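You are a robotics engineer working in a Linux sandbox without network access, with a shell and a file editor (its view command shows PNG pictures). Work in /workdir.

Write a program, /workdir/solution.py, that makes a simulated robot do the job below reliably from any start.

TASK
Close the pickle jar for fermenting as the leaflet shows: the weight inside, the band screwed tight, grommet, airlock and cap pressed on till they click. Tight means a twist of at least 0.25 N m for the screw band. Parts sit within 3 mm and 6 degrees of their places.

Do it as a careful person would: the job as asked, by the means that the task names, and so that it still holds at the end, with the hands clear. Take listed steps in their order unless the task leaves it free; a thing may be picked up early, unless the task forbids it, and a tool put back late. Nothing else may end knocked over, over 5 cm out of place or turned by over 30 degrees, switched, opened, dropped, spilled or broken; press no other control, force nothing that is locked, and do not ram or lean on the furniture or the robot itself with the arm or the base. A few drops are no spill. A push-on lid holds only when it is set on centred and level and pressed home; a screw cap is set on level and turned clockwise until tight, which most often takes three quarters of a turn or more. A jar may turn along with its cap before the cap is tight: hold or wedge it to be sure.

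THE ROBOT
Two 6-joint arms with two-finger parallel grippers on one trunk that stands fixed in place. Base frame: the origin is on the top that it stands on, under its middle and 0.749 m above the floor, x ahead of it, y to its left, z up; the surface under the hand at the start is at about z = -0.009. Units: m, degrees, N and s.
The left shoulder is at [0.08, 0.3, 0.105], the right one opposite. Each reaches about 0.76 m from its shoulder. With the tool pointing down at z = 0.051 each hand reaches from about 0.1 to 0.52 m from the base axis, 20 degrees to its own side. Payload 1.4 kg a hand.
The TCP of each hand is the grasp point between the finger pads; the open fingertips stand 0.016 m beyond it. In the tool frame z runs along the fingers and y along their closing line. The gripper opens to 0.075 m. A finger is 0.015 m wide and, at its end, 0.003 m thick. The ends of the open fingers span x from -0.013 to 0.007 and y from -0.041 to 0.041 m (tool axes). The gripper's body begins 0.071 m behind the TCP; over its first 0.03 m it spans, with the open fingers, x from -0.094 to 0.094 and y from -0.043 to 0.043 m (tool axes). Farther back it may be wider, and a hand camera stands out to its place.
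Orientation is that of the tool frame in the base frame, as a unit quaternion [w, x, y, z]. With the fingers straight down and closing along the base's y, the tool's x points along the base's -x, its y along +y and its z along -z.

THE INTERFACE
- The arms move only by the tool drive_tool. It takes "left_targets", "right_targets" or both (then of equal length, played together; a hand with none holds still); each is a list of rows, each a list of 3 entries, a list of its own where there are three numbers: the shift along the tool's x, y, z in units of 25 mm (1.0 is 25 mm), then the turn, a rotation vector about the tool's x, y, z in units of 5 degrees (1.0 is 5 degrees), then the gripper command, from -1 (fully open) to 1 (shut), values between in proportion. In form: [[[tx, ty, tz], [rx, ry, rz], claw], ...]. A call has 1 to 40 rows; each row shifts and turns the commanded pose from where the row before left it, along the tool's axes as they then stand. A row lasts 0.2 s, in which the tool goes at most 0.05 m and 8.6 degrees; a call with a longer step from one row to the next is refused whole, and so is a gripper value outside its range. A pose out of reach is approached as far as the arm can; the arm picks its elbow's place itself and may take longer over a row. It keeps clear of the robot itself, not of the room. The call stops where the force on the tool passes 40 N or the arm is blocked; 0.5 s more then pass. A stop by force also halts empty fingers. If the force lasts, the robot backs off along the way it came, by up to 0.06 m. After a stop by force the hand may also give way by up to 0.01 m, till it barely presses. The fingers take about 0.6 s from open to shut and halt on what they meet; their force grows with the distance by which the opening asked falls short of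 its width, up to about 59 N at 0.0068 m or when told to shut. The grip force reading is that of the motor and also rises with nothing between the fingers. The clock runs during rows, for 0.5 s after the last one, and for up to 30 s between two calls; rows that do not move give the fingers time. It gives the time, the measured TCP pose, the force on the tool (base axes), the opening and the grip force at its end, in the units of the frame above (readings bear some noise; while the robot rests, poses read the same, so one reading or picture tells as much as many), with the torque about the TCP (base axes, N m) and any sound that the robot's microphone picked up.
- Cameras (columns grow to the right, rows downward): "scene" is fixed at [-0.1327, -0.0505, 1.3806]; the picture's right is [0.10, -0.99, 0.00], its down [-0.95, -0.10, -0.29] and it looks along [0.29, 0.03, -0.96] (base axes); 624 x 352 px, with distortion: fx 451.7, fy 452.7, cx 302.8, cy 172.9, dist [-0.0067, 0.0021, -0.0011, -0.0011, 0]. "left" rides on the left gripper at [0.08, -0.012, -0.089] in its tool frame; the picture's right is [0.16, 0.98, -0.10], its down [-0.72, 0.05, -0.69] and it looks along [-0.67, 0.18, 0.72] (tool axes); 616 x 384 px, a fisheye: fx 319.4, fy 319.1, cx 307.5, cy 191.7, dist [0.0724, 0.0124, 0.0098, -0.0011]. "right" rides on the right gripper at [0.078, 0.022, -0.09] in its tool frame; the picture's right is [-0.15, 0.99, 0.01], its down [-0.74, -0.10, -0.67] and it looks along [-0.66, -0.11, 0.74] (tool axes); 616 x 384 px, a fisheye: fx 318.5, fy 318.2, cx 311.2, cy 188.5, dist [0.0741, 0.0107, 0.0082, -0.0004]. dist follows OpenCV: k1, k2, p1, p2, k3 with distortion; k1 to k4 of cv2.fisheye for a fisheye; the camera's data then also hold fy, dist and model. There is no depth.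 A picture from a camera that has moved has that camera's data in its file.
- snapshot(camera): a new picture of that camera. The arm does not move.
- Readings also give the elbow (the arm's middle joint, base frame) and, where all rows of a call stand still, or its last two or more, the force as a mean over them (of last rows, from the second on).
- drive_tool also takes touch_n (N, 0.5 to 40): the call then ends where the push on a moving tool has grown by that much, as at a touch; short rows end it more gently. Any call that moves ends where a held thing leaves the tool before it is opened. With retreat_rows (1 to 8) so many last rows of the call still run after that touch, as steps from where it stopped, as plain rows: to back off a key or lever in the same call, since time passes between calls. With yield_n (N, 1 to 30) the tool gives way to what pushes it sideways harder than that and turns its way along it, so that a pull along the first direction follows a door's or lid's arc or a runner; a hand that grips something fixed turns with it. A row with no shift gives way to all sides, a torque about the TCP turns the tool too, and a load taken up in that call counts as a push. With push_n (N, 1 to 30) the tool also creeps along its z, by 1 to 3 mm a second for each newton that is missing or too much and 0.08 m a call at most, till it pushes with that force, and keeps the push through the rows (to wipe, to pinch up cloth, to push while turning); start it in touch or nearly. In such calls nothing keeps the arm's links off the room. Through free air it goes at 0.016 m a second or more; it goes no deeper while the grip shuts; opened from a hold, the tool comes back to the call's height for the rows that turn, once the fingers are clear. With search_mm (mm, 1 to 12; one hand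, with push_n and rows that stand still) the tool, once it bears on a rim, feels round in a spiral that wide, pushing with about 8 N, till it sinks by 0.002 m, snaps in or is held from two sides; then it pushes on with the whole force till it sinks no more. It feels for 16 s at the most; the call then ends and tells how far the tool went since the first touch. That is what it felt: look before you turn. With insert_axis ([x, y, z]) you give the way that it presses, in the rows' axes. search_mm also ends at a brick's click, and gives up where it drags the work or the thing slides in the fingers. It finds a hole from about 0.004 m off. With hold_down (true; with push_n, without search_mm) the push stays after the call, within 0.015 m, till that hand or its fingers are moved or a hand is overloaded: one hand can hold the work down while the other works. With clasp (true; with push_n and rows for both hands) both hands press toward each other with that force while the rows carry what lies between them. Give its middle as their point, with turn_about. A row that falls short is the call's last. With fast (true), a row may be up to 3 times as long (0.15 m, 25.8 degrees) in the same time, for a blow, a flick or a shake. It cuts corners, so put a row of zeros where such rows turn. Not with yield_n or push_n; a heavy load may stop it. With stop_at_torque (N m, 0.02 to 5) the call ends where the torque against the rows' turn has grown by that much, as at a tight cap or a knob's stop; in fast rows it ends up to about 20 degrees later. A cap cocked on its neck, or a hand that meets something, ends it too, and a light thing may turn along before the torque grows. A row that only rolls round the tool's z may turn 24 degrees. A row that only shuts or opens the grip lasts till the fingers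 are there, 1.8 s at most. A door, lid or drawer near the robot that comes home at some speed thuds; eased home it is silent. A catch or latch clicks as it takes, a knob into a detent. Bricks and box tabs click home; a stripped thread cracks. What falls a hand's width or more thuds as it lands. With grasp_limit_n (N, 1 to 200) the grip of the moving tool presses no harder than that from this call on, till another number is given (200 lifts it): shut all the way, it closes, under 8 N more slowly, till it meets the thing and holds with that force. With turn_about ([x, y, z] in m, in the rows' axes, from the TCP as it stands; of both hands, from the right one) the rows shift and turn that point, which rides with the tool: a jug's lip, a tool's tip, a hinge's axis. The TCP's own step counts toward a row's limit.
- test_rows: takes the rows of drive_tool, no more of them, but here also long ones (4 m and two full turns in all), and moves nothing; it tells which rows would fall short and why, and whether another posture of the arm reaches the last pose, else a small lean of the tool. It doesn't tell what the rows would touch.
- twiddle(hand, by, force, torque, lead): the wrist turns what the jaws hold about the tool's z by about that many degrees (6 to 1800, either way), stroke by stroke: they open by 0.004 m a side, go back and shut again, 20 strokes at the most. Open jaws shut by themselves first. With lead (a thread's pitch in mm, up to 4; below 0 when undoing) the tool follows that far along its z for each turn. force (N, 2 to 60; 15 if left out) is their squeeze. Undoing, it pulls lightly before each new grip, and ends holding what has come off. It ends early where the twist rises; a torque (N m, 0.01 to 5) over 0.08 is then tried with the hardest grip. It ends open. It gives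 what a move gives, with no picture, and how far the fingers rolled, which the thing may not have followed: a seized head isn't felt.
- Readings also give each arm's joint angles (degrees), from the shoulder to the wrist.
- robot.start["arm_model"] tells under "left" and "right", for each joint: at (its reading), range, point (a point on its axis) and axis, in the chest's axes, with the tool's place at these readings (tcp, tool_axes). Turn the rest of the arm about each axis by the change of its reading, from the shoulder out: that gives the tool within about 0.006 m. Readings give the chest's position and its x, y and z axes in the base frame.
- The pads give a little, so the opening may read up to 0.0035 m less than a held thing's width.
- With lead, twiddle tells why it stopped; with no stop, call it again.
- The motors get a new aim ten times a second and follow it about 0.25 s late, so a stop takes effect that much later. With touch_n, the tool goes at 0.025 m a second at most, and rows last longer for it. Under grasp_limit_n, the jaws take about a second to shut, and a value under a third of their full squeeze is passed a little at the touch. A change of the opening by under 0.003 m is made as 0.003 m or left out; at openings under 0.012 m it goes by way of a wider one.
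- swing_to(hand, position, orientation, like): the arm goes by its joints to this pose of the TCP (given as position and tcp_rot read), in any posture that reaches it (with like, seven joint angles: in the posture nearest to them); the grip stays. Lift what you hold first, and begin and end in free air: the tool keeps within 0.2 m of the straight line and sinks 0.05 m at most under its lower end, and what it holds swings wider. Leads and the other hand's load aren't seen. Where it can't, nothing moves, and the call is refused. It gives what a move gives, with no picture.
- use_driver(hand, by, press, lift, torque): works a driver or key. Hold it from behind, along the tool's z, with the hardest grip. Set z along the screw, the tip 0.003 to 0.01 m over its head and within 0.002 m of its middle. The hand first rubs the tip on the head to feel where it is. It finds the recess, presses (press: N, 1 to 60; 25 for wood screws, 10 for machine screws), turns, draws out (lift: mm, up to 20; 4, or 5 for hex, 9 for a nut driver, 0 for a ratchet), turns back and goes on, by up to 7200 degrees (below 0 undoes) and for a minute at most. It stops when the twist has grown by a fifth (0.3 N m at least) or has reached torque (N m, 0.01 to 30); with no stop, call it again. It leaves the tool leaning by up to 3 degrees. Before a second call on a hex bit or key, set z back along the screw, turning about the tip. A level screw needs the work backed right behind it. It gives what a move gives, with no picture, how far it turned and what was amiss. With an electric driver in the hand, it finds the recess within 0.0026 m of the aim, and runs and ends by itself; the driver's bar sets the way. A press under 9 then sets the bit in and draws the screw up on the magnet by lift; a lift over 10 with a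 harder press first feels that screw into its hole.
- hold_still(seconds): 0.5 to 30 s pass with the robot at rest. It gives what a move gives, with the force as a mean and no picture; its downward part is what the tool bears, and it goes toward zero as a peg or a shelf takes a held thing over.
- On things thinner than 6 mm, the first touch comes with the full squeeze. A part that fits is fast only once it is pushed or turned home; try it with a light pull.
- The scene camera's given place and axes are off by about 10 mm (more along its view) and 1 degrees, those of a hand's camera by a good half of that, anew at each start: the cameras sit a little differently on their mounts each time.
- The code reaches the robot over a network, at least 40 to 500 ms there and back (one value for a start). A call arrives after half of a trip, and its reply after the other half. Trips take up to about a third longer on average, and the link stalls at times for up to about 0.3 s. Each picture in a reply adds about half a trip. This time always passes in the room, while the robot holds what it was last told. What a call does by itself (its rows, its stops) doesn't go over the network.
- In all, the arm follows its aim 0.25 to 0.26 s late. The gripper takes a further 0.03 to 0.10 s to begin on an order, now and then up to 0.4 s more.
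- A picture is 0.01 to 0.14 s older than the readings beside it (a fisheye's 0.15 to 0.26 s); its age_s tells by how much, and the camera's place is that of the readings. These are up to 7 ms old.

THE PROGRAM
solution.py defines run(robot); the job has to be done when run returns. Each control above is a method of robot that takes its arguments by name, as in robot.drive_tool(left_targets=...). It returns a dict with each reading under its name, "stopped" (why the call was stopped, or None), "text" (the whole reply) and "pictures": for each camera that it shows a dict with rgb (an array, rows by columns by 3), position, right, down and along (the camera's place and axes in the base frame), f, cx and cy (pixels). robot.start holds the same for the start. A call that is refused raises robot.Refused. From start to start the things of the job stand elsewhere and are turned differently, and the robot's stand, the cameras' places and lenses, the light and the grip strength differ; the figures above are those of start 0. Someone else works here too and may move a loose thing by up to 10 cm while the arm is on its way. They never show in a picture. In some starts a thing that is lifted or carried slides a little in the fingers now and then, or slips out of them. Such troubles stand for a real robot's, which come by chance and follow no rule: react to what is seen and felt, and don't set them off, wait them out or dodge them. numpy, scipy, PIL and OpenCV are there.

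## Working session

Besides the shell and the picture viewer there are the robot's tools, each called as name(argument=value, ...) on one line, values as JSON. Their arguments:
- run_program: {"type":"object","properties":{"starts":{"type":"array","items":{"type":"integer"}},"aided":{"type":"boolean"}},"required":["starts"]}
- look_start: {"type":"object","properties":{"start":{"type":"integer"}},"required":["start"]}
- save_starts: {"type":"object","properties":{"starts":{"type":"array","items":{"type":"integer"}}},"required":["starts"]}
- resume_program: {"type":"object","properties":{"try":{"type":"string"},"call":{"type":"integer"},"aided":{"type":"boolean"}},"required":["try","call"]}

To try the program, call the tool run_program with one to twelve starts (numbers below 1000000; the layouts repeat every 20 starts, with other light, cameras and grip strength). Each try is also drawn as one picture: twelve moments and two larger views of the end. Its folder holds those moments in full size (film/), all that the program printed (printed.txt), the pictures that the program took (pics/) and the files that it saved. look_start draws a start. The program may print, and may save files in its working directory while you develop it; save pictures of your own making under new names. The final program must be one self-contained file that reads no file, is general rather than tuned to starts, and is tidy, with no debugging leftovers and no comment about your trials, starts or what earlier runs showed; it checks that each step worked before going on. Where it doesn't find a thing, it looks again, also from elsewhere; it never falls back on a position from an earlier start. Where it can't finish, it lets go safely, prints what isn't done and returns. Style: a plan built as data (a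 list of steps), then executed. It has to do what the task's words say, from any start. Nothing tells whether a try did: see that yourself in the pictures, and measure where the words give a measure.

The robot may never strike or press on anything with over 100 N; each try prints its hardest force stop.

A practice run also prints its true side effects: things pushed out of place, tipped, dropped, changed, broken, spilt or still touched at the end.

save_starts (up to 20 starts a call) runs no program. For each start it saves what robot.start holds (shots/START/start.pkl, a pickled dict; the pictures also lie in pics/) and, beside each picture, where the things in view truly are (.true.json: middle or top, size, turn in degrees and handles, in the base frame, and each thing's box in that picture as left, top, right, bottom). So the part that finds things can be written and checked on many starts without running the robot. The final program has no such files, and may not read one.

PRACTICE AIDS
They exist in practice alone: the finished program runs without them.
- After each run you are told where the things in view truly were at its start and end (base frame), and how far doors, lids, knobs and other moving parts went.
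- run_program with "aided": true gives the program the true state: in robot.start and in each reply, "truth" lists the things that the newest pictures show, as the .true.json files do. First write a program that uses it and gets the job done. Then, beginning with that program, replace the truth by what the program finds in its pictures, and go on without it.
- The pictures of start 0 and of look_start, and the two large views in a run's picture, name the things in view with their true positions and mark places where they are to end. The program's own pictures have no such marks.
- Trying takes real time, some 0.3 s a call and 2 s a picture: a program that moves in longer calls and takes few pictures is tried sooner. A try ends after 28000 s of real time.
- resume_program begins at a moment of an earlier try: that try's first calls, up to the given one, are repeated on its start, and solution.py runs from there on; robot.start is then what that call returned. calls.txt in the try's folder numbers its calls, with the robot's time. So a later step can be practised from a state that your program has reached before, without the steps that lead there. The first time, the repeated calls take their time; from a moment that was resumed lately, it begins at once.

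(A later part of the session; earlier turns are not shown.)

```bash
cd /workdir && ls && wc -l src/* && cat build.sh
```

```text
build.sh
dev
pics
runs
shots
solution.py
src
src_016
src_018
src_020
src_022
start0
v
   163 src/s1_geom.py
   378 src/s2_vision.py
   201 src/s3_calib.py
   268 src/s4_world.py
   234 src/s5_arm.py
   190 src/s6_cell.py
   290 src/s7_hands.py
   385 src/s8_job.py
  2109 total
#!/bin/sh
cd /workdir; cat src/s[0-9]_*.py > solution.py; [ "$1" = final ] || cat dev/debug.py $1 >> solution.py; python -c "import ast;ast.parse(open('solution.py').read())"; wc -l solution.py
```

```bash
cd /workdir && cat src/s4_world.py
```

```text
# ---------------------------------------------------------------- the things of the job

# In the tool's axes: the middle of the fingers' ends, and their lowest corner when the hand is pitched.
PINCH, FINGERTIP = np.array([(0, 0, 11), (6, 0, 17)]) * MM
PINCH_HEIGHT = 7.5 * MM


@dataclass(frozen=True)
class Grip:
    """How a part is held. tip is the fingertips' height over its foot, offset their distance from its axis."""
    tip: float
    width: float
    opening: float
    force: float
    offset: float = 0.0

    @property
    def height(self):
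        return self.tip + PINCH_HEIGHT

    @property
    def play(self):
        """How far the part is likely to tilt across and about the fingers' closing line, and about its axis."""
        return np.array([3 if self.offset else 0.4, 0.7, 0.1]) * DEG


@dataclass(eq=False)
class Part:
    """A part: colour is its range of redness, blueness and lightness; it can lie at the inclinations rests."""
    name: str
    shape: Turned
    colour: list
    rests: tuple
    grip: Grip
    seat: float = 0.0
    proof: float = 0.3

    def likeness(self, views, pose):
        """The share of the part that shows its colour in the views, if it is at a pose."""
        core = [view.project(pose.to_world(self.shape.core)) for view in views]
        shown = np.array([sample(view.clear, pixels) for view, pixels in zip(views, core)])
        alike = np.array([view.likeness(pixels, self.colour) for view, pixels in zip(views, core)])
        return (shown * alike).sum() / (shown.sum() + 1)


JAR = Part('jar', Turned.from_millimetres(
    [(0, 0), (39, 0), (39, 82), (22, 100), (0, 100)], [(22.5, 100), (42.2, 82), (42, 1.5)],
    [(27.2, 108, 27.2, 124), (42, 8, 42.3, 82), (39, 82, 22.5, 100), (42.2, 82, 26, 106), (39.1, 8, 39.1, 82)]),
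    [(-0.15, 0.12), (-0.9, -0.24), (-0.9, 0.4)], (0,), Grip(0.106, 0.054, 0.075, 200), proof=0.13)
WEIGHT = Part('glass weight', Turned.from_millimetres(
    [(0, 0), (21.3, 0), (21.3, 10), (7, 10), (7, 23), (0, 23)], [(21.3, 10), (21.1, 0.4), (6.9, 23.2), (7, 10.5)],
    [(21.4, 0, 21.4, 10), (7, 10, 7, 23)]),
    [(-0.32, -0.09), (-0.2, 0.06), (-0.6, 0.4)], (0, 138), Grip(0.013, 0.014, 0.034, 30), seat=0.098, proof=0.14)
RING = Part('sealing ring', Turned.from_millimetres(
    [(20.1, 0), (23, 0), (23, 5), (27.1, 5), (27.1, 8), (20.1, 8)],
    [(27.1, 8), (20.1, 8), (27.1, 5), (20.1, 0), (23, 0)], [(27.1, 5, 27.1, 8)]),
    [(0.25, 1.5), (-1.1, 0.5), (-0.7, 0.7)], (0, 180), Grip(0.0035, 0.007, 0.024, 20, 0.0236), seat=0.119)
LID = Part('vented lid', Turned.from_millimetres(
    [(6.9, 6), (16.5, 6), (16.5, 0), (19.2, 0), (19.2, 6), (27.1, 6), (27.1, 9), (6.9, 9)],
    [(27.1, 9), (6.9, 9), (27.1, 6), (6.9, 6), (19.2, 0), (16.5, 0)], [(27.1, 6, 27.1, 9)]),
    [(-0.18, 0.08), (-0.08, 0.28), (-0.15, 1.2)], (0, 180), Grip(0.005, 0.054, 0.074, 25), seat=0.121)
BAND = Part('screw band', Turned.from_millimetres(
    [(28, 0), (30.7, 0), (30.4, 20), (22.1, 20), (22.1, 17.5), (28, 17.5)],
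    [(30.3, 20), (22.1, 20), (22.1, 17.5), (30.7, 0), (28, 0)], [(30.8, 0, 30.8, 20)]),
    [(0.03, 0.55), (-2.8, -0.3), (-0.9, 0.7)], (0, 90, 180), Grip(0.007, 0.061, 0.075, 200), seat=0.112)
GROMMET = Part('grommet', Turned.from_millimetres(
    [(4.5, 0), (6.1, 0), (6.1, 6), (10.6, 6), (10.6, 14), (4.5, 14)],
    [(10.6, 14), (10.6, 6.3), (6.1, 0), (4.5, 14), (4.5, 0)], [(10.6, 6, 10.6, 14), (6.1, 0, 6.1, 6)]),
    [(-0.2, 0.2), (-0.25, 0.3), (-3.0, -0.6)], (0, 52, 90, 180), Grip(0.0085, 0.022, 0.042, 12), seat=0.124, proof=0.22)
AIRLOCK = Part('airlock', Turned.from_millimetres(
    [(0, 13.5), (15, 13.5), (15, 58), (0, 58)], [(16, 59), (13, 58.6), (16, 13.3), (4.2, 0)],
    [(16, 13, 16, 59), (4.2, 0, 4.2, 13)]),
    [(-0.11, 0.05), (-0.06, 0.2), (-0.55, 0.3)], (0, 90, 180), Grip(0.028, 0.032, 0.054, 40), seat=0.125, proof=0.14)
FLOAT = Part('airlock float', Turned.from_millimetres(
    [(0, 27), (7.5, 27), (7.5, 0), (10.4, 0), (10.4, 30), (0, 30)], [(10.4, 30), (10.3, 0), (7.5, 0)],
    [(10.3, 0, 10.4, 30)]),
    [(-2.2, -0.12), (0.18, 1.4), (-1.5, 0.6)], (0, 90, 180), Grip(0.022, 0.021, 0.042, 15), seat=0.149, proof=0.2)
CAP = Part('airlock cap', Turned.from_millimetres(
    [(0, 9), (16.5, 9), (16.5, 0), (19.3, 0), (19.3, 12), (0, 12)], [(19.3, 12), (19.1, 0), (16.5, 0), (16.5, 9)],
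    [(19.2, 0, 19.3, 12)]),
    [(0.3, 3.0), (-1.8, 1.6), (-0.9, 0.7)], (0, 90, 180), Grip(0.004, 0.039, 0.060, 30), seat=0.175)
PARTS = [JAR, BAND, LID, RING, CAP, FLOAT, WEIGHT, GROMMET, AIRLOCK]

SOCKET, SOCKET_SIZE = np.array([0.12, 0.05, 0.0]), np.array([0.016, 0.016, 0.017])
LEAFLET_FACE = np.array([(-0.21, 0, 0.004), (0.21, 0, 0.004), (0.21, 0.149, 0.267), (-0.21, 0.149, 0.267)])
LEAFLET_BOX, LEAFLET_NORMAL = np.array([0.21, 0.097, 0.267]), np.array([0, -0.866, 0.5])
# The robot's fixed pieces as boxes (middle, half size): the plate under each arm, and the camera's mast.
FOOT_PLATE = np.array([0.04, 0.104, 0.021])
MAST = np.array([[(0, 0, 0), (0.056, 0.033, 0.045)], [(0, 0, 0), (0.033, 0.056, 0.045)],
                 [(0, 0, 0), (0.042, 0.038, 0.1)], [(-0.013, 0, 0.12), (0.026, 0.018, 0.02)],
                 [(-0.031, 0, 0.17), (0.03, 0.018, 0.03)], [(-0.097, 0, 0.35), (0.074, 0.018, 0.15)]])


def stack(parts):
    """One body made of parts in their places on the jar."""
    return Turned([section + [0, part.seat] for part in parts for section in part.shape.sections],
                  np.vstack([part.shape.rims + [0, part.seat] for part in parts]),
                  np.vstack([part.shape.walls + [0, part.seat] for part in parts]))


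def spot_leaflet(views, board):
    """The pose of the leaflet, which stands on the table behind the board."""
    face = Wire(list(zip(LEAFLET_FACE, np.roll(LEAFLET_FACE, 1, 0))), 0.02)
    places = board.to_world(grid(spread(0.45, 0.008), np.arange(0.12, 0.35, 0.008), [0])) * FLAT
    views = [copy(view) for view in views]
    for view in views:
        width = 0.006 / view.pixel_size(view.eye * FLAT)
        view.soft_grain = blurred(view.grain, width) - blurred(view.grain, 3 * width)
    found = [pose for axes in about(UP, spread(14, 2) * DEG) @ board.axes
             for pose in best_shifts(views, face, Pose((board.place - BOARD_SIZE) * UP, axes), places, 2)]
    return best_of(fit(views, face, pose, [0.02, 0.02, MM], [1e-3, 1e-3, 3 * DEG], (8, 5, 3, 2))
                   for pose in sorted(found, key=lambda pose: -pose.support)[:8])


class World:
    """What is known of the table: board, leaflet, where the parts are and which of them are on the jar."""

    def __init__(self, views, arms):
        self.board = calibrate(views, spot_board(views))
        self.fixtures = [(arm.model.stand.to_world(arm.model.linkage.base), FOOT_PLATE) for arm in arms] + list(MAST)
        for view in views:
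            anchor(view, self.board)
        balance_colours(views, self.board)
        self.table = self.board.place[2] - BOARD_SIZE[2]
        self.leaflet = spot_leaflet(views, self.board)
        self.poses, self.fitted = {}, []

    def note(self, part, pose, strictness=1.0):
        """Keeps a pose of a part if the pictures bear it out, and tells whether they do."""
        if pose.support > strictness * part.proof:
            self.poses[part] = pose
        return self.poses.get(part) is pose

    def beyond_board(self, points):
        return box_distance(self.board.to_own(points)[..., :2], BOARD_SIZE[:2] / 2)

    def ground(self, points):
        return self.table + BOARD_SIZE[2] * (self.beyond_board(points) < 0)

    def shape(self, part):
        """The shape of a part; the jar's includes what has been fitted to it."""
        return stack([JAR] + self.fitted) if part is JAR else part.shape

    def seat_shape(self, *added):
        """What shows best where the next part has to go: the parts that close the jar, or else the jar."""
        parts = self.fitted + list(added)
        if len(parts) > 1:
            return stack(parts[1:])
        return Turned(stack([JAR] + parts).sections, JAR.shape.rims, JAR.shape.walls)

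    def seat_proof(self):
        return 0.25 if RING in self.fitted else JAR.proof

    def on_jar(self, point):
        if JAR not in self.poses:
            return False
        offset = point - self.poses[JAR].place
        return norm(offset * FLAT) < 0.035 and offset[2] > 0.08

    def room(self, points, radii, ignore=(), low=False):
        """The least gap between sets of spheres and the things on the table. Those that are low may skim the ground."""
        on_board, on_leaflet = self.board.to_own(points), self.leaflet.to_own(points)
        heights = np.array([on_board[..., 2], points[..., 2] - self.table]) - radii
        over_board, over_table = np.where(low, 3 * (heights + 2 * MM), heights)
        ground = np.minimum(over_table, np.maximum(over_board, self.beyond_board(points) - radii - 2 * MM))
        leaflet = np.maximum(box_distance(on_leaflet - LEAFLET_BOX * LEFT, LEAFLET_BOX), on_leaflet @ LEAFLET_NORMAL)
        neighbours = np.maximum(WORK_AREA[1, 1] - abs(points[..., 1]), points[..., 2] - LEAFLET_BOX[2])
        wall = 2 * LEAFLET_BOX[1] - on_leaflet[..., 1]
        gaps = [leaflet - 8 * MM, neighbours, wall - 0.015, box_distance(on_board - SOCKET, SOCKET_SIZE)]
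        gaps += [box_distance(points - middle, half) for middle, half in self.fixtures]
        gaps += [self.shape(part).distance(pose.to_own(points)) for part, pose in self.poses.items()
                 if part not in ignore]
        return np.minimum(np.min(gaps, 0) - radii, ground).min(-1)

    def resting(self, shape, spot, axis):
        """The pose of a shape that is lowered on to the ground with its middle over a spot."""
        pose = Pose(spot - shape.middle * axis, frame(axis))
        hull = pose.to_world(shape.hull)
        hull = np.vstack([hull, (hull + np.roll(hull, 4, 0)) / 2, (hull + np.roll(hull, 6, 0)) / 2])
        return Pose(pose.place + (self.ground(hull) - hull[:, 2]).max() * UP, pose.axes)

    def ways_to_rest(self, part, spot):
        """Poses in which a part could lie with its middle near a spot, the upright one first."""
        if part is AIRLOCK and norm(self.board.to_own(spot)[:2] - SOCKET[:2]) < 0.015:
            return [upright(self.board.to_world(SOCKET) + 4 * MM * UP)]
        if part is not JAR and self.on_jar(spot):
            return [Pose(spot - part.shape.middle * axis, frame(axis)) for axis in inclined((0, 8, 17, 30), 30)]
        axes = inclined(part.rests, 15)
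        if abs(self.beyond_board(spot)) < part.shape.radius + 5 * MM:
            out = unit(self.beyond_board(spot + MM * np.eye(3)) - self.beyond_board(spot))
            tipped = about(np.cross(UP, out), np.arange(8, 60, 8) * DEG)
            axes = np.vstack([axes] + [tipped @ axis for axis in axes if abs(axis[2]) > 0.99])
        return [self.resting(part.shape, spot, axis) for axis in axes]

    def likely_spots(self, views, part):
        """Places where the views show a patch of a part's colour and size, or its top rim."""
        chart, shape = Chart(2 * MM), part.shape
        offsets = chart.offsets(shape.radius + 0.014)
        reach, (rim_radius, rim_height) = norm(offsets), shape.rims[0]
        inside = (reach < shape.radius) & (reach > shape.sections[0][:, 0].min() - 3 * MM)
        outside = (reach > shape.radius + 4 * MM) & (reach < shape.radius + 0.014)
        rim, doubled = abs(reach - rim_radius) < 2 * MM, np.pi - 2 * bearing(offsets)
        ground = chart.points + along(blurred(self.ground(chart.points), 3), UP)
        body_height = rim_height if part in (JAR, AIRLOCK) else min(rim_height, 0.015)
        colour = grain = weight = 0
        for view in views:
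            pixels = view.project(ground + rim_height * UP)
            shown = sample(view.clear, pixels) * np.minimum(1, MM / view.pixel_size(ground + rim_height * UP))
            colour += shown * view.likeness(view.project(ground + body_height * UP), part.colour)
            grain += along(shown, grain_of(sample(view.image, pixels)))
            weight += shown
        colour, grain = colour / (weight + 0.3), along(1 / (weight + 0.3), grain)
        patch = filtered(colour, inside / inside.sum())
        circle = sum(filtered(grain[..., i], rim * wave(doubled)) for i, wave in enumerate((np.cos, np.sin)))
        spots = [self.board.to_world(SOCKET) * FLAT] if part is AIRLOCK else []
        for scores in (circle * patch, patch - filtered(colour, outside / outside.sum()), circle):
            spots += [spot for spot, _ in chart.peaks(scores, 2, 2 * shape.radius)
                      if all(norm(spot - other) > 6 * MM for other in spots)]
        return spots

    def match(self, views, part, guesses, reach, benefit=0.0):
        """The best fit of a part near any of the guesses, of which the first is the likeliest.

        Its support counts both edges and colour; benefit is the share of it that a wrong colour leaves.
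        """
        shape, middle = self.shape(part), guesses[0].at(part.shape.middle)
        views = [view for view in views if view.sees(guesses[0].to_world(shape.core)).mean() > 0.4]
        views = sorted(views, key=lambda view: view.pixel_size(middle))[:5]
        if not views:
            return Pose(guesses[0].place, guesses[0].axes)
        steps = spread(reach, max(reach / 9, 2 * views[0].pixel_size(middle)))
        shifts = grid(steps, steps, [-3 * MM, 0, 3 * MM])
        first, *others = (best_shifts(views, shape, guess, shifts, 1)[0] for guess in guesses)
        wide = round(np.clip(2 * MM / views[0].pixel_size(middle), 3, 5))
        found = [fit(views, shape, first, [2 * MM, 2 * MM, MM], 3 * DEG, (3, 2, 2), shape.middle)]
        found += [fit(views, shape, start, 3 * MM, 7 * DEG, (wide, wide - 1, 2, 2, 2), shape.middle)
                  for start in sorted(others, key=lambda pose: -pose.support)[:6]]
        for pose in found:
            pose.support *= min(1, benefit + 1.5 * part.likeness(views, pose))
            pose.support *= 1 if pose is found[0] else 0.8 + 0.12 * pose.axis[2]
        return max(found, key=lambda pose: pose.support * extent(views, shape, pose) ** 0.5)

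    def right_way_round(self, views, part, pose, expected):
        """A pose or its end-for-end twin, whichever explains the views better; in doubt, that with the expected axis."""
        if part in (JAR, WEIGHT) or self.on_jar(pose.place) or part is AIRLOCK and pose.axis[2] > 0.7:
            return pose
        shape = part.shape
        twin = pose.turned(about(pose.axes[:, 0], np.pi), pose.at(shape.walls[0, :, 1].mean()))
        twin = fit(views, shape, twin, 3 * MM, 3 * DEG, (3, 2, 2), shape.middle)
        twin.support = pose.support

        def merit(each):
            shade = hollowness(views, shape, each) if part is FLOAT else 0
            return evidence(views, shape, each) + 60 * shade + each.axis @ expected

        return max(pose, twin, key=merit)

    def search(self, views, part):
        """The best match of a part anywhere on the table that other things do not hide."""
        others = [pose.to_world(self.shape(other).hull) for other, pose in self.poses.items() if other is not part]
        views = [view.without(*others) for view in views]
        fixed = [self.leaflet.to_world(LEAFLET_FACE)] + [middle + half * CUBE for middle, half in self.fixtures]
        open_views = [view.without(*fixed, *view.arms) for view in views]
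        pose = best_of(self.match(views, part, self.ways_to_rest(part, spot), 0.012)
                       for spot in self.likely_spots(open_views, part))
        pose = best_of([pose, self.match(views, part, self.ways_to_rest(part, pose.at(part.shape.middle) * FLAT), 6 * MM)])
        return self.right_way_round(views, part, pose, 3 * UP)
```

```bash
cd /workdir && cat src/s5_arm.py src/s6_cell.py
```

```text
# ---------------------------------------------------------------- moving an arm

class Setback(Exception):
    """An attempt went wrong in a way that another attempt may put right."""


class Link:
    """The robot's controls. Counts how often push fits were heard to snap home, and to pop out again."""

    def __init__(self, robot):
        self.robot, self.snaps, self.pops = robot, 0, 0

    def call(self, control, **arguments):
        try:
            reply = getattr(self.robot, control)(**arguments)
        except self.robot.Refused as refusal:
            raise Setback(f'{control} was refused: {refusal}') from refusal
        heard = str(reply.get('heard'))
        self.snaps += heard.count('snap')
        self.pops += heard.count('pop')
        return reply

    def picture(self, camera):
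        return self.call('snapshot', camera=camera)['pictures'][camera]


def stepped(a, b, count):
    return [a + (b - a) * (i + 1) / count for i in range(count)]


class Arm:
    """One arm. The poses that it is given are true ones; its model turns them into commands."""
    WRIST_GIVE = np.array([0, 0, 0, 0.1, 0.1, 0])  # radians for each newton metre

    def __init__(self, link, side):
        self.link, self.side, self.sign = link, side, 1 if side == 'left' else -1
        start = link.robot.start
        self.note(start)
        linkage = Linkage(start['arm_model'][side], np.array(start['chest position']))
        self.model = ArmModel(linkage, self.reading, View(start['pictures'][side]), self.width)
        self.aim, self.trim, self.adrift, self.opening = self.reading, np.zeros(6), True, FULL_OPENING
        self.load = self.hold = self.dropped = None

    def note(self, reply):
        axes = Rotation.from_quat(np.roll(reply[f'{self.side}_tcp_rot'], -1)).as_matrix()
        self.reading = Pose(np.array(reply[f'{self.side}_position']), axes)
        self.force = np.array(reply.get(f'{self.side}_mean force', reply[f'{self.side}_force']))
        self.moment = np.array(reply[f'{self.side}_moment'])
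        self.width = reply[f'{self.side}_gripper_width']

    @property
    def joints(self):
        return self.model.linkage.joints(self.reading.place, self.reading.axes)

    @property
    def tool(self):
        return self.model.true(self.reading)

    @property
    def held(self):
        """Where the part in the hand is."""
        return self.tool.carrying(self.hold)

    def unloaded(self):
        """This arm as it would be with nothing in its hand."""
        arm = copy(self)
        arm.load = None
        return arm

    def slack(self, pose):
        return self.model.slack(self.model.joints(pose))

    def height_over(self, target):
        return (self.tool.place - target.place)[2]

    def bearing_to(self, point):
        return bearing(point - self.model.linkage.base)

    def look(self):
        return self.model.view(self.link.picture(self.side), self.width)

    def spheres(self, joints, opening):
        """Middles and radii of spheres that cover the hand, its load, the arm and, last of all, its foot."""
        hand = [(*point, 0.029) for point in grid([-0.072, -0.040, -0.005], spread(0.072, 0.036), [-0.09])]
        hand += [(*self.model.mount.place, 0.026), (0.03, 0, -0.13, 0.02), (-0.044, 0, -0.125, 0.04)]
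        for near, far in zip(FINGER_SECTIONS, FINGER_SECTIONS[1:]):
            for front, _, _, back in stepped(far, near, 4):
                radius = back[1] / 2
                hand += [(x, side * (opening / 2 + radius), front[2] - 1.5 * MM, radius)
                         for side in (1, -1) for x in np.linspace(front[0] + radius, back[0] - radius, 3)]
        if self.load:
            hull = self.load.shape.hull
            hand += [(*point, 0) for point in self.hold.to_world(np.vstack([hull, hull[::2] * [0.5, 0.5, 1]]))]
        hand, tool, chain = np.array(hand), self.model.pose(joints), self.model.skeleton(joints)
        shares = np.r_[5, 4.5, np.linspace(4, 3, 6), np.linspace(2, 1, 7), 0.5]
        links = np.maximum(0, 1 - abs(shares[:, None] - np.arange(6))) @ chain
        middles = tool.place[..., None, :] + hand[:, :3] @ np.swapaxes(tool.axes, -1, -2)
        droop = 0.25 * np.minimum(0, hand[:, 0]) * np.maximum(0, tool.axes[..., 2, :1])  # of a hand that is pitched back
        return np.concatenate([middles + along(droop, UP), links], -2), np.r_[hand[:, 3], [0.045] * len(shares)]

    def own_room(self, joints, middles, radii):
        """The least gap between the hand's spheres and the arm's own base and upper arm."""
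        middles, radii = middles[:, radii < 0.045], radii[radii < 0.045]
        chain = self.model.skeleton(joints)[:, :, None]
        gaps = []
        for a, b, radius in ((chain[:, 0], chain[:, 1], 0.06), (chain[:, 1], chain[:, 2], 0.05)):
            share = np.clip(dot(middles - a, b - a) / dot(b - a, b - a), 0, 1)
            gaps.append(norm(middles - a - along(share, b - a)) - radius - radii)
        return np.min(gaps, (0, 2))

    def within_reach(self, pose):
        """A pose, pitched up about the foot of the load as far as the arm needs in order to reach it."""
        centre = pose.to_world(self.hold.place) if self.load else pose.place
        pitched = pose.turned(about(heading(self.model.joints(pose)[0] - np.pi / 2), np.arange(60) * DEG), centre)
        return pitched[np.argmax(self.slack(pitched) > DEG)]

    def posture(self, degrees):
        return np.radians(degrees) * [self.sign, 1, 1, 1, self.sign, self.sign]

    def raised(self, joints, height, reach):
        """A posture like the given one, with the tool at least that high and at most that far out."""
        tool = self.model.pose(joints)
        out = (tool.place - self.model.linkage.base) * FLAT
        shift = max(0, height - tool.place[2]) * UP - max(0, norm(out) - reach) * heading(joints[0])
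        tool = self.within_reach(tool.shifted(shift))
        return self.model.joints(tool) if shift.any() and self.slack(tool) > 0 else joints

    def path(self, postures):
        """Joint angles, one set for each row, that lead through the postures."""
        rows = []
        for a, b in zip(postures, postures[1:]):
            places, axes = self.model.linkage.pose(np.array([a] + stepped(a, b, 10)))
            turns = norm(turn_vector(np.swapaxes(axes[:-1], 1, 2) @ axes[1:]))
            count = 10 * max(norm(np.diff(places, axis=0)).max() / 0.025, turns.max() / (7 * DEG))
            rows += stepped(a, b, int(count + 0.99))
        return np.array(rows or postures[-1:])

    def drive(self, aims, **options):
        """Commands a series of poses as they are read. Returns why it stopped early, if it did."""
        claw = 1 - 2 * min(self.opening / FULL_OPENING, 1)
        for first in range(0, len(aims), 40):
            chunk = aims[first:first + 40]
            steps = [after.seen_from(before) for before, after in zip([self.aim] + chunk, chunk)]
            rows = [[(step.place / 0.025).tolist(), (turn_vector(step.axes) / (5 * DEG)).tolist(), claw]
                    for step in steps]
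            reply = self.link.call('drive_tool', **{f'{self.side}_targets': rows}, **options)
            self.note(reply)
            self.aim = chunk[-1]
            stop = reply['stopped'] or next((key for key in reply if 'out of reach' in key), '')
            if stop:
                self.aim, self.trim, self.adrift = self.reading, np.zeros(6), True
            if self.load and ('left the tool' in stop or self.width < 0.4 * self.load.grip.width):
                self.dropped, self.load = self.load, None
                raise Setback(f'the {self.dropped.name} slipped out of the fingers')
            if stop:
                return stop
        return None

    def command(self, target, push=0.0):
        """The aim for a true pose, allowing for how the wrist gives under a downward push."""
        joints = self.model.joints(target)
        levers = (self.model.pose(joints + 1e-4 * np.eye(6)).place - self.model.pose(joints).place)[:, 2] / 1e-4
        joints = np.clip(joints + self.trim - push * levers * self.WRIST_GIVE, *self.model.limits)
        return Pose(*self.model.linkage.pose(joints))

    def line_to(self, aim, pace):
        step = aim.seen_from(self.aim)
        whole = np.r_[step.place, turn_vector(step.axes)]
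        count = 1 + int(max(norm(whole[:3]) / pace, norm(whole[3:]) / (5 * DEG)))
        return [self.aim.carrying(Pose(way[:3], turn(way[3:]))) for way in stepped(0, whole, count)]

    def move(self, target, pace=0.012, push=0.0, **options):
        """Goes straight to a pose, by at most pace in each row."""
        target = self.within_reach(target)
        if self.slack(target) < -2 * DEG:
            raise Setback('a pose is out of reach')
        aims = self.line_to(self.command(target, push), pace)
        return self.drive(aims + aims[-1:] * 2, **options)

    def settle(self, target, tolerance=0.6 * MM, pace=0.012):
        """Goes to a pose in free air and takes out what the soft joints fall short by."""
        target = self.within_reach(target)
        for attempt in range(8):
            stop = self.move(target, pace)
            miss = self.tool.seen_from(target)
            if stop or norm(miss.place) > (0.003 if norm(self.force) > 13 else 0.018):
                raise Setback('the hand met something on its way')
            if max(norm(miss.place), 0.025 * norm(turn_vector(miss.axes))) < max(tolerance, attempt * 0.3 * MM):
                return
            self.trim += 0.8 * (self.model.joints(target) - self.joints)
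        raise Setback('the hand does not come to rest where it should')

    def lower(self, target, force, beyond):
        """Goes down to a pose, or a little beyond it, till a force or a click ends that. Returns the height left."""
        height, push, friction, snaps = self.height_over(target), 0.0, None, self.link.snaps
        while push < force and self.link.snaps == snaps and self.height_over(target) > -beyond:
            height -= 2 * MM if friction is None or height < 0.012 or push > 3 else 4 * MM
            aim, before = target.shifted(height * UP), self.tool
            if self.move(aim, push=push) or height < -0.05:
                break
            friction = min(self.force[2], 4.0) if friction is None else friction
            push = max(0.0, self.force[2] - friction)
            if push < 3 and self.height_over(before) < -0.7 * MM:
                centred = self.tool.shifted((aim.place - self.tool.place) * FLAT)
                self.trim += 0.6 * (self.model.joints(centred) - self.joints)
        return self.height_over(target)

    def ease_off(self, target):
        """Rises over a pose till the hand barely pushes down, and returns where it then is."""
        for _ in range(5):
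            if self.force[2] < 7:
                break
            self.move(target.shifted((self.height_over(target) - MM) * UP))
        return target.shifted(self.height_over(target) * UP)

    def follow(self, path):
        """Goes along a path of joint angles through free air. If it is stopped, it backs off and returns why."""
        if self.adrift:
            self.aim, self.adrift = self.reading, False
            quaternion = np.roll(Rotation.from_matrix(self.aim.axes).as_quat(), 1)
            with suppress(Setback):
                self.link.call('swing_to', hand=self.side, position=self.aim.place.tolist(), orientation=quaternion.tolist())
        self.trim = np.zeros(6)
        aims = Pose(*self.model.linkage.pose(path))
        stop = self.drive(self.line_to(aims[0], 0.04) + [aims[i] for i in [*range(1, len(path)), -1, -1]])
        if stop:
            self.drive(self.line_to(aims[max(0, norm(path - self.joints).argmin() - 3)], 0.012))
        return stop

    def set_fingers(self, opening, force=None):
        self.opening = opening
        self.drive([self.aim] * 2, **({'grasp_limit_n': force} if force else {}))


# ---------------------------------------------------------------- planning and looking

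# Joint angles of the left arm in degrees; the right arm mirrors them.
PARKED, ASIDE = (45, 114, -78, -1, 0, 0), (95, 80, -30, -3, 0, 0)
SURVEY = [(28, 106, -85, 0, -42, -83), (-15, 106, -85, 0, -42, -83), (-15, 110, -87, -7, 0, 0),
          (-52, 112, -88, -2, 0, 0), (-62, 106, -85, 0, 42, 83)]
YAWS = np.arange(-180, 180, 7.5) * DEG
# What the robot wants kept free: a gap between its arms, and a box of this half size round the base of each.
BERTH, GUARD = 0.022, np.array([0.042, 0.1, 0.066])


class Workcell:
    """Both arms and the scene camera, with the moves and looks that every skill is made of."""

    def __init__(self, robot):
        self.link, self.scene_camera, self.world = Link(robot), FixedCamera(), None
        self.arms = [Arm(self.link, 'left'), Arm(self.link, 'right')]
        self.tours = dict.fromkeys(self.arms, 0)
        self.berth = BERTH

    def other(self, arm):
        return self.arms[arm.side == 'left']

    def look(self, arm=None):
        """A view from an arm's camera, or from the scene camera."""
        view = arm.look() if arm else View(self.link.picture('scene'), self.scene_camera)
        view.arms = [body for each in self.arms
                     for body in each.model.bodies(each.joints, each.width)[:2 if each is arm else None]]
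        return view

    def room(self, arm, joints, opening=None, ignore=(), low=False, alone=False):
        """The least gap that an arm leaves at each of several postures; if alone, once the other arm is aside."""
        middles, radii = arm.spheres(joints, max(arm.width, arm.opening) if opening is None else opening)
        other = self.other(arm)
        others, other_radii = other.spheres(other.posture(ASIDE) if alone else other.joints, other.width)
        berth = BERTH if alone else self.berth
        between = [((cdist(points, others) - other_radii).min(1) - radii).min() - berth for points in middles]
        as_read = middles + (arm.model.linkage.pose(joints)[0] - arm.model.pose(joints).place)[:, None]
        guards = [(box_distance(as_read - each.model.linkage.base, GUARD) - radii)[:, radii < 0.045].min(1)
                  for each in self.arms]
        things = self.world.room(middles[:, :-1], radii[:-1], ignore, low & (radii[:-1] < 0.02))
        return np.min([things, arm.own_room(joints, middles, radii), between, *guards], 0)

    def way_out(self, arm, joints):
        """Postures that lead up from a given one, each as far from everything as a short step can get."""
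        postures, steps = [joints], 0.015 * inclined((0, 25, 50), 45)
        while len(postures) < 12 and self.room(arm, postures[-1][None]) < 0.03:
            tool = arm.model.pose(postures[-1])
            options = np.array([arm.model.joints(arm.within_reach(tool.shifted(step))) for step in steps])
            postures.append(options[np.argmax(self.room(arm, options) - (arm.model.slack(options) < 0))])
        return postures

    def routes(self, arm, goal):
        """Yields paths of joint angles to a goal, the low and plain ones first."""
        for exits in (lambda joints: [joints], lambda joints: self.way_out(arm, joints)):
            leaving, arriving = exits(arm.joints), exits(goal)[::-1]
            ends = leaving[-1], arriving[0]
            lowest = min(arm.model.pose(joints).place[2] for joints in ends)
            for height, reach in [(-1, 1), *product(np.arange(lowest + 0.02, 0.39, 0.025), (1, 0.26, 0.2))]:
                raised = [arm.raised(joints, height, 1) for joints in ends]
                drawn_in = [arm.raised(joints, height, reach) for joints in ends]
                yield arm.path([*leaving, raised[0], *drawn_in, raised[1], *arriving])

    def route(self, arm, goal):
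        """The first path to a goal that keeps well clear of everything, or else the clearest one, or None."""
        ends = np.array([arm.joints, goal])
        if not self.world:
            return arm.path(ends)
        end_rooms, end_places = self.room(arm, ends) - MM, arm.model.pose(ends).place * FLAT
        best, best_lack = None, np.inf
        for path in self.routes(arm, goal):
            room, gone = self.room(arm, path), cdist(arm.model.pose(path).place * FLAT, end_places)
            lack = (np.minimum(0.015, (end_rooms + 0.3 * gone).min(1)) - room).max()
            if lack < 0:
                return path
            if lack < best_lack and room.min() > min(3 * MM, end_rooms.min() - 2 * MM):
                best, best_lack = path, lack
        return best

    def travel(self, arm, goal):
        """Moves an arm to a posture, after the other one if that is in the way."""
        if self.world and self.room(arm, goal[None]) < min(0.012, self.room(arm, goal[None], alone=True)):
            self.make_way(arm, goal)
        path = self.route(arm, goal)
        if path is None:
            self.make_way(arm, goal)
            path = self.route(arm, goal)
        self.pursue(arm, path)

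    def make_way(self, arm, goal):
        """Parks the other arm, or leans it right aside if an arm has to work near its shoulder."""
        other, ends = self.other(arm), arm.model.pose(np.array([arm.joints, goal])).place
        self.park(other, ASIDE if norm((ends - other.model.linkage.base) * FLAT).min() < 0.3 else PARKED)

    def park(self, arm, posture=PARKED):
        if min(abs(arm.posture(each) - arm.joints).max() for each in (posture, ASIDE)) > 5 * DEG:
            self.pursue(arm, self.route(arm, arm.posture(posture)))

    def pursue(self, arm, path):
        if path is None:
            raise Setback('there is no free way for the arm')
        if arm.follow(path):
            self.berth = min(self.berth + 0.015, 0.05)
            raise Setback('the arm was stopped on its way')

    def best_posture(self, arm, tools, costs, rate):
        """The index and the cost of the best of an array of tool poses; rate gives more costs for those in reach."""
        joints = arm.model.joints(tools)
        slack = arm.model.slack(joints)
        costs = costs + abs(joints[:, 4]) + 0.7 * abs(joints[:, 5]) + 3 * np.maximum(0, 8 * DEG - slack)
        usable = np.flatnonzero((slack > 2 * DEG) & np.isfinite(costs))
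        if not len(usable):
            return 0, np.inf
        costs = costs[usable] + rate(tools[usable], joints[usable])
        return usable[costs.argmin()], costs.min()

    def watch(self, arm, point, beside=None):
        """Aims an empty hand's camera at a point between its open fingers, across the view of the other hand."""
        yaws, pitches, distances = grid(YAWS[::2], np.arange(3, 45, 8) * DEG, np.arange(0.19, 0.4, 0.02)).T
        axes, eye = hand_axes(yaws, pitches), arm.model.mount.place
        rays = apply(axes, unit([0.018, 0, 0.03] - eye))
        tools = Pose(point - along(distances, rays) - apply(axes, eye), axes)
        other = self.other(arm)
        costs = 20 * distances
        if beside:
            costs += 4 * dot(rays, unit(point - other.model.camera_on(other.tool).place)) ** 2
        others, radii = other.spheres(other.joints, other.width)

        def rate(poses, joints):
            lines = point + along(np.arange(0.04, 0.18, 0.02)[:, None], unit(poses.place + apply(poses.axes, eye) - point))
            hidden = (cdist(lines.reshape(-1, 3), others) - radii).reshape(len(lines), len(joints), -1).min((0, 2))
            hidden = np.minimum(hidden, self.world.room(np.swapaxes(lines[1:], 0, 1), 0))
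            cramped = self.room(arm, joints, FULL_OPENING) < 0.014
            return np.where(cramped, np.inf, 150 * np.maximum(0, 0.02 - hidden) + 0.2 * abs(joints - arm.joints).sum(1))

        index, cost = self.best_posture(arm, tools, costs, rate)
        if np.isfinite(cost):
            arm.opening = FULL_OPENING
            self.travel(arm, arm.model.joints(tools[index]))
        return np.isfinite(cost)

    def tour(self, arm):
        """Views of the table from an empty hand, from somewhat different places each time."""
        views, veer = [], (0, 8, -7, 4)[self.tours[arm] % 4] * DEG * np.eye(6)[0]
        self.tours[arm] += 1
        arm.opening = 0.0
        for posture in SURVEY:
            with suppress(Setback):
                self.travel(arm, arm.posture(posture) + veer)
                views.append(self.look(arm))
        self.park(arm)
        return views

    def survey(self, _):
        """Looks over the table from many places, calibrates the arms and finds the parts."""
        self.world = None
        for arm in self.arms:
            arm.opening = 0.0
            arm.follow(arm.path([arm.joints, arm.raised(arm.joints, 0.2, 1), arm.raised(arm.joints, 0.27, 0.22),
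                                 arm.posture(PARKED)]))
        views = [self.look()] + [view for arm in self.arms for view in self.tour(arm)]
        world = World(views, self.arms)
        if sum(world.note(part, world.search(views, part)) for part in PARTS) < len(PARTS) - 2:
            raise Setback('too few of the parts were seen')
        self.world = world

    def close_up(self, point):
        """A list of the view of a point from the nearest empty hand that can get one."""
        for arm in sorted(self.arms, key=lambda each: norm(each.model.linkage.base - point)):
            if not arm.load and self.watch(arm, point):
                return [self.look(arm)]
        return []

    def find(self, part):
        """Looks for a part: from where the cameras are, from all round, and from close to whatever might be it."""
        self.world.poses.pop(part, None)
        views = [self.look(arm) for arm in (None, *self.arms)]
        for arm in (None, *self.arms, None):
            pose = self.world.search(views, part)
            if self.world.note(part, pose, 1.5):
                return
            with suppress(Setback):
                if arm and not arm.load:
                    views += self.tour(arm) + [self.look()]
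                elif pose.support > 0.4 * part.proof:
                    views += self.close_up(pose.at(part.shape.middle))
        if not self.world.note(part, self.world.search(views, part)):
            raise Setback(f'the {part.name} is nowhere to be seen')
```

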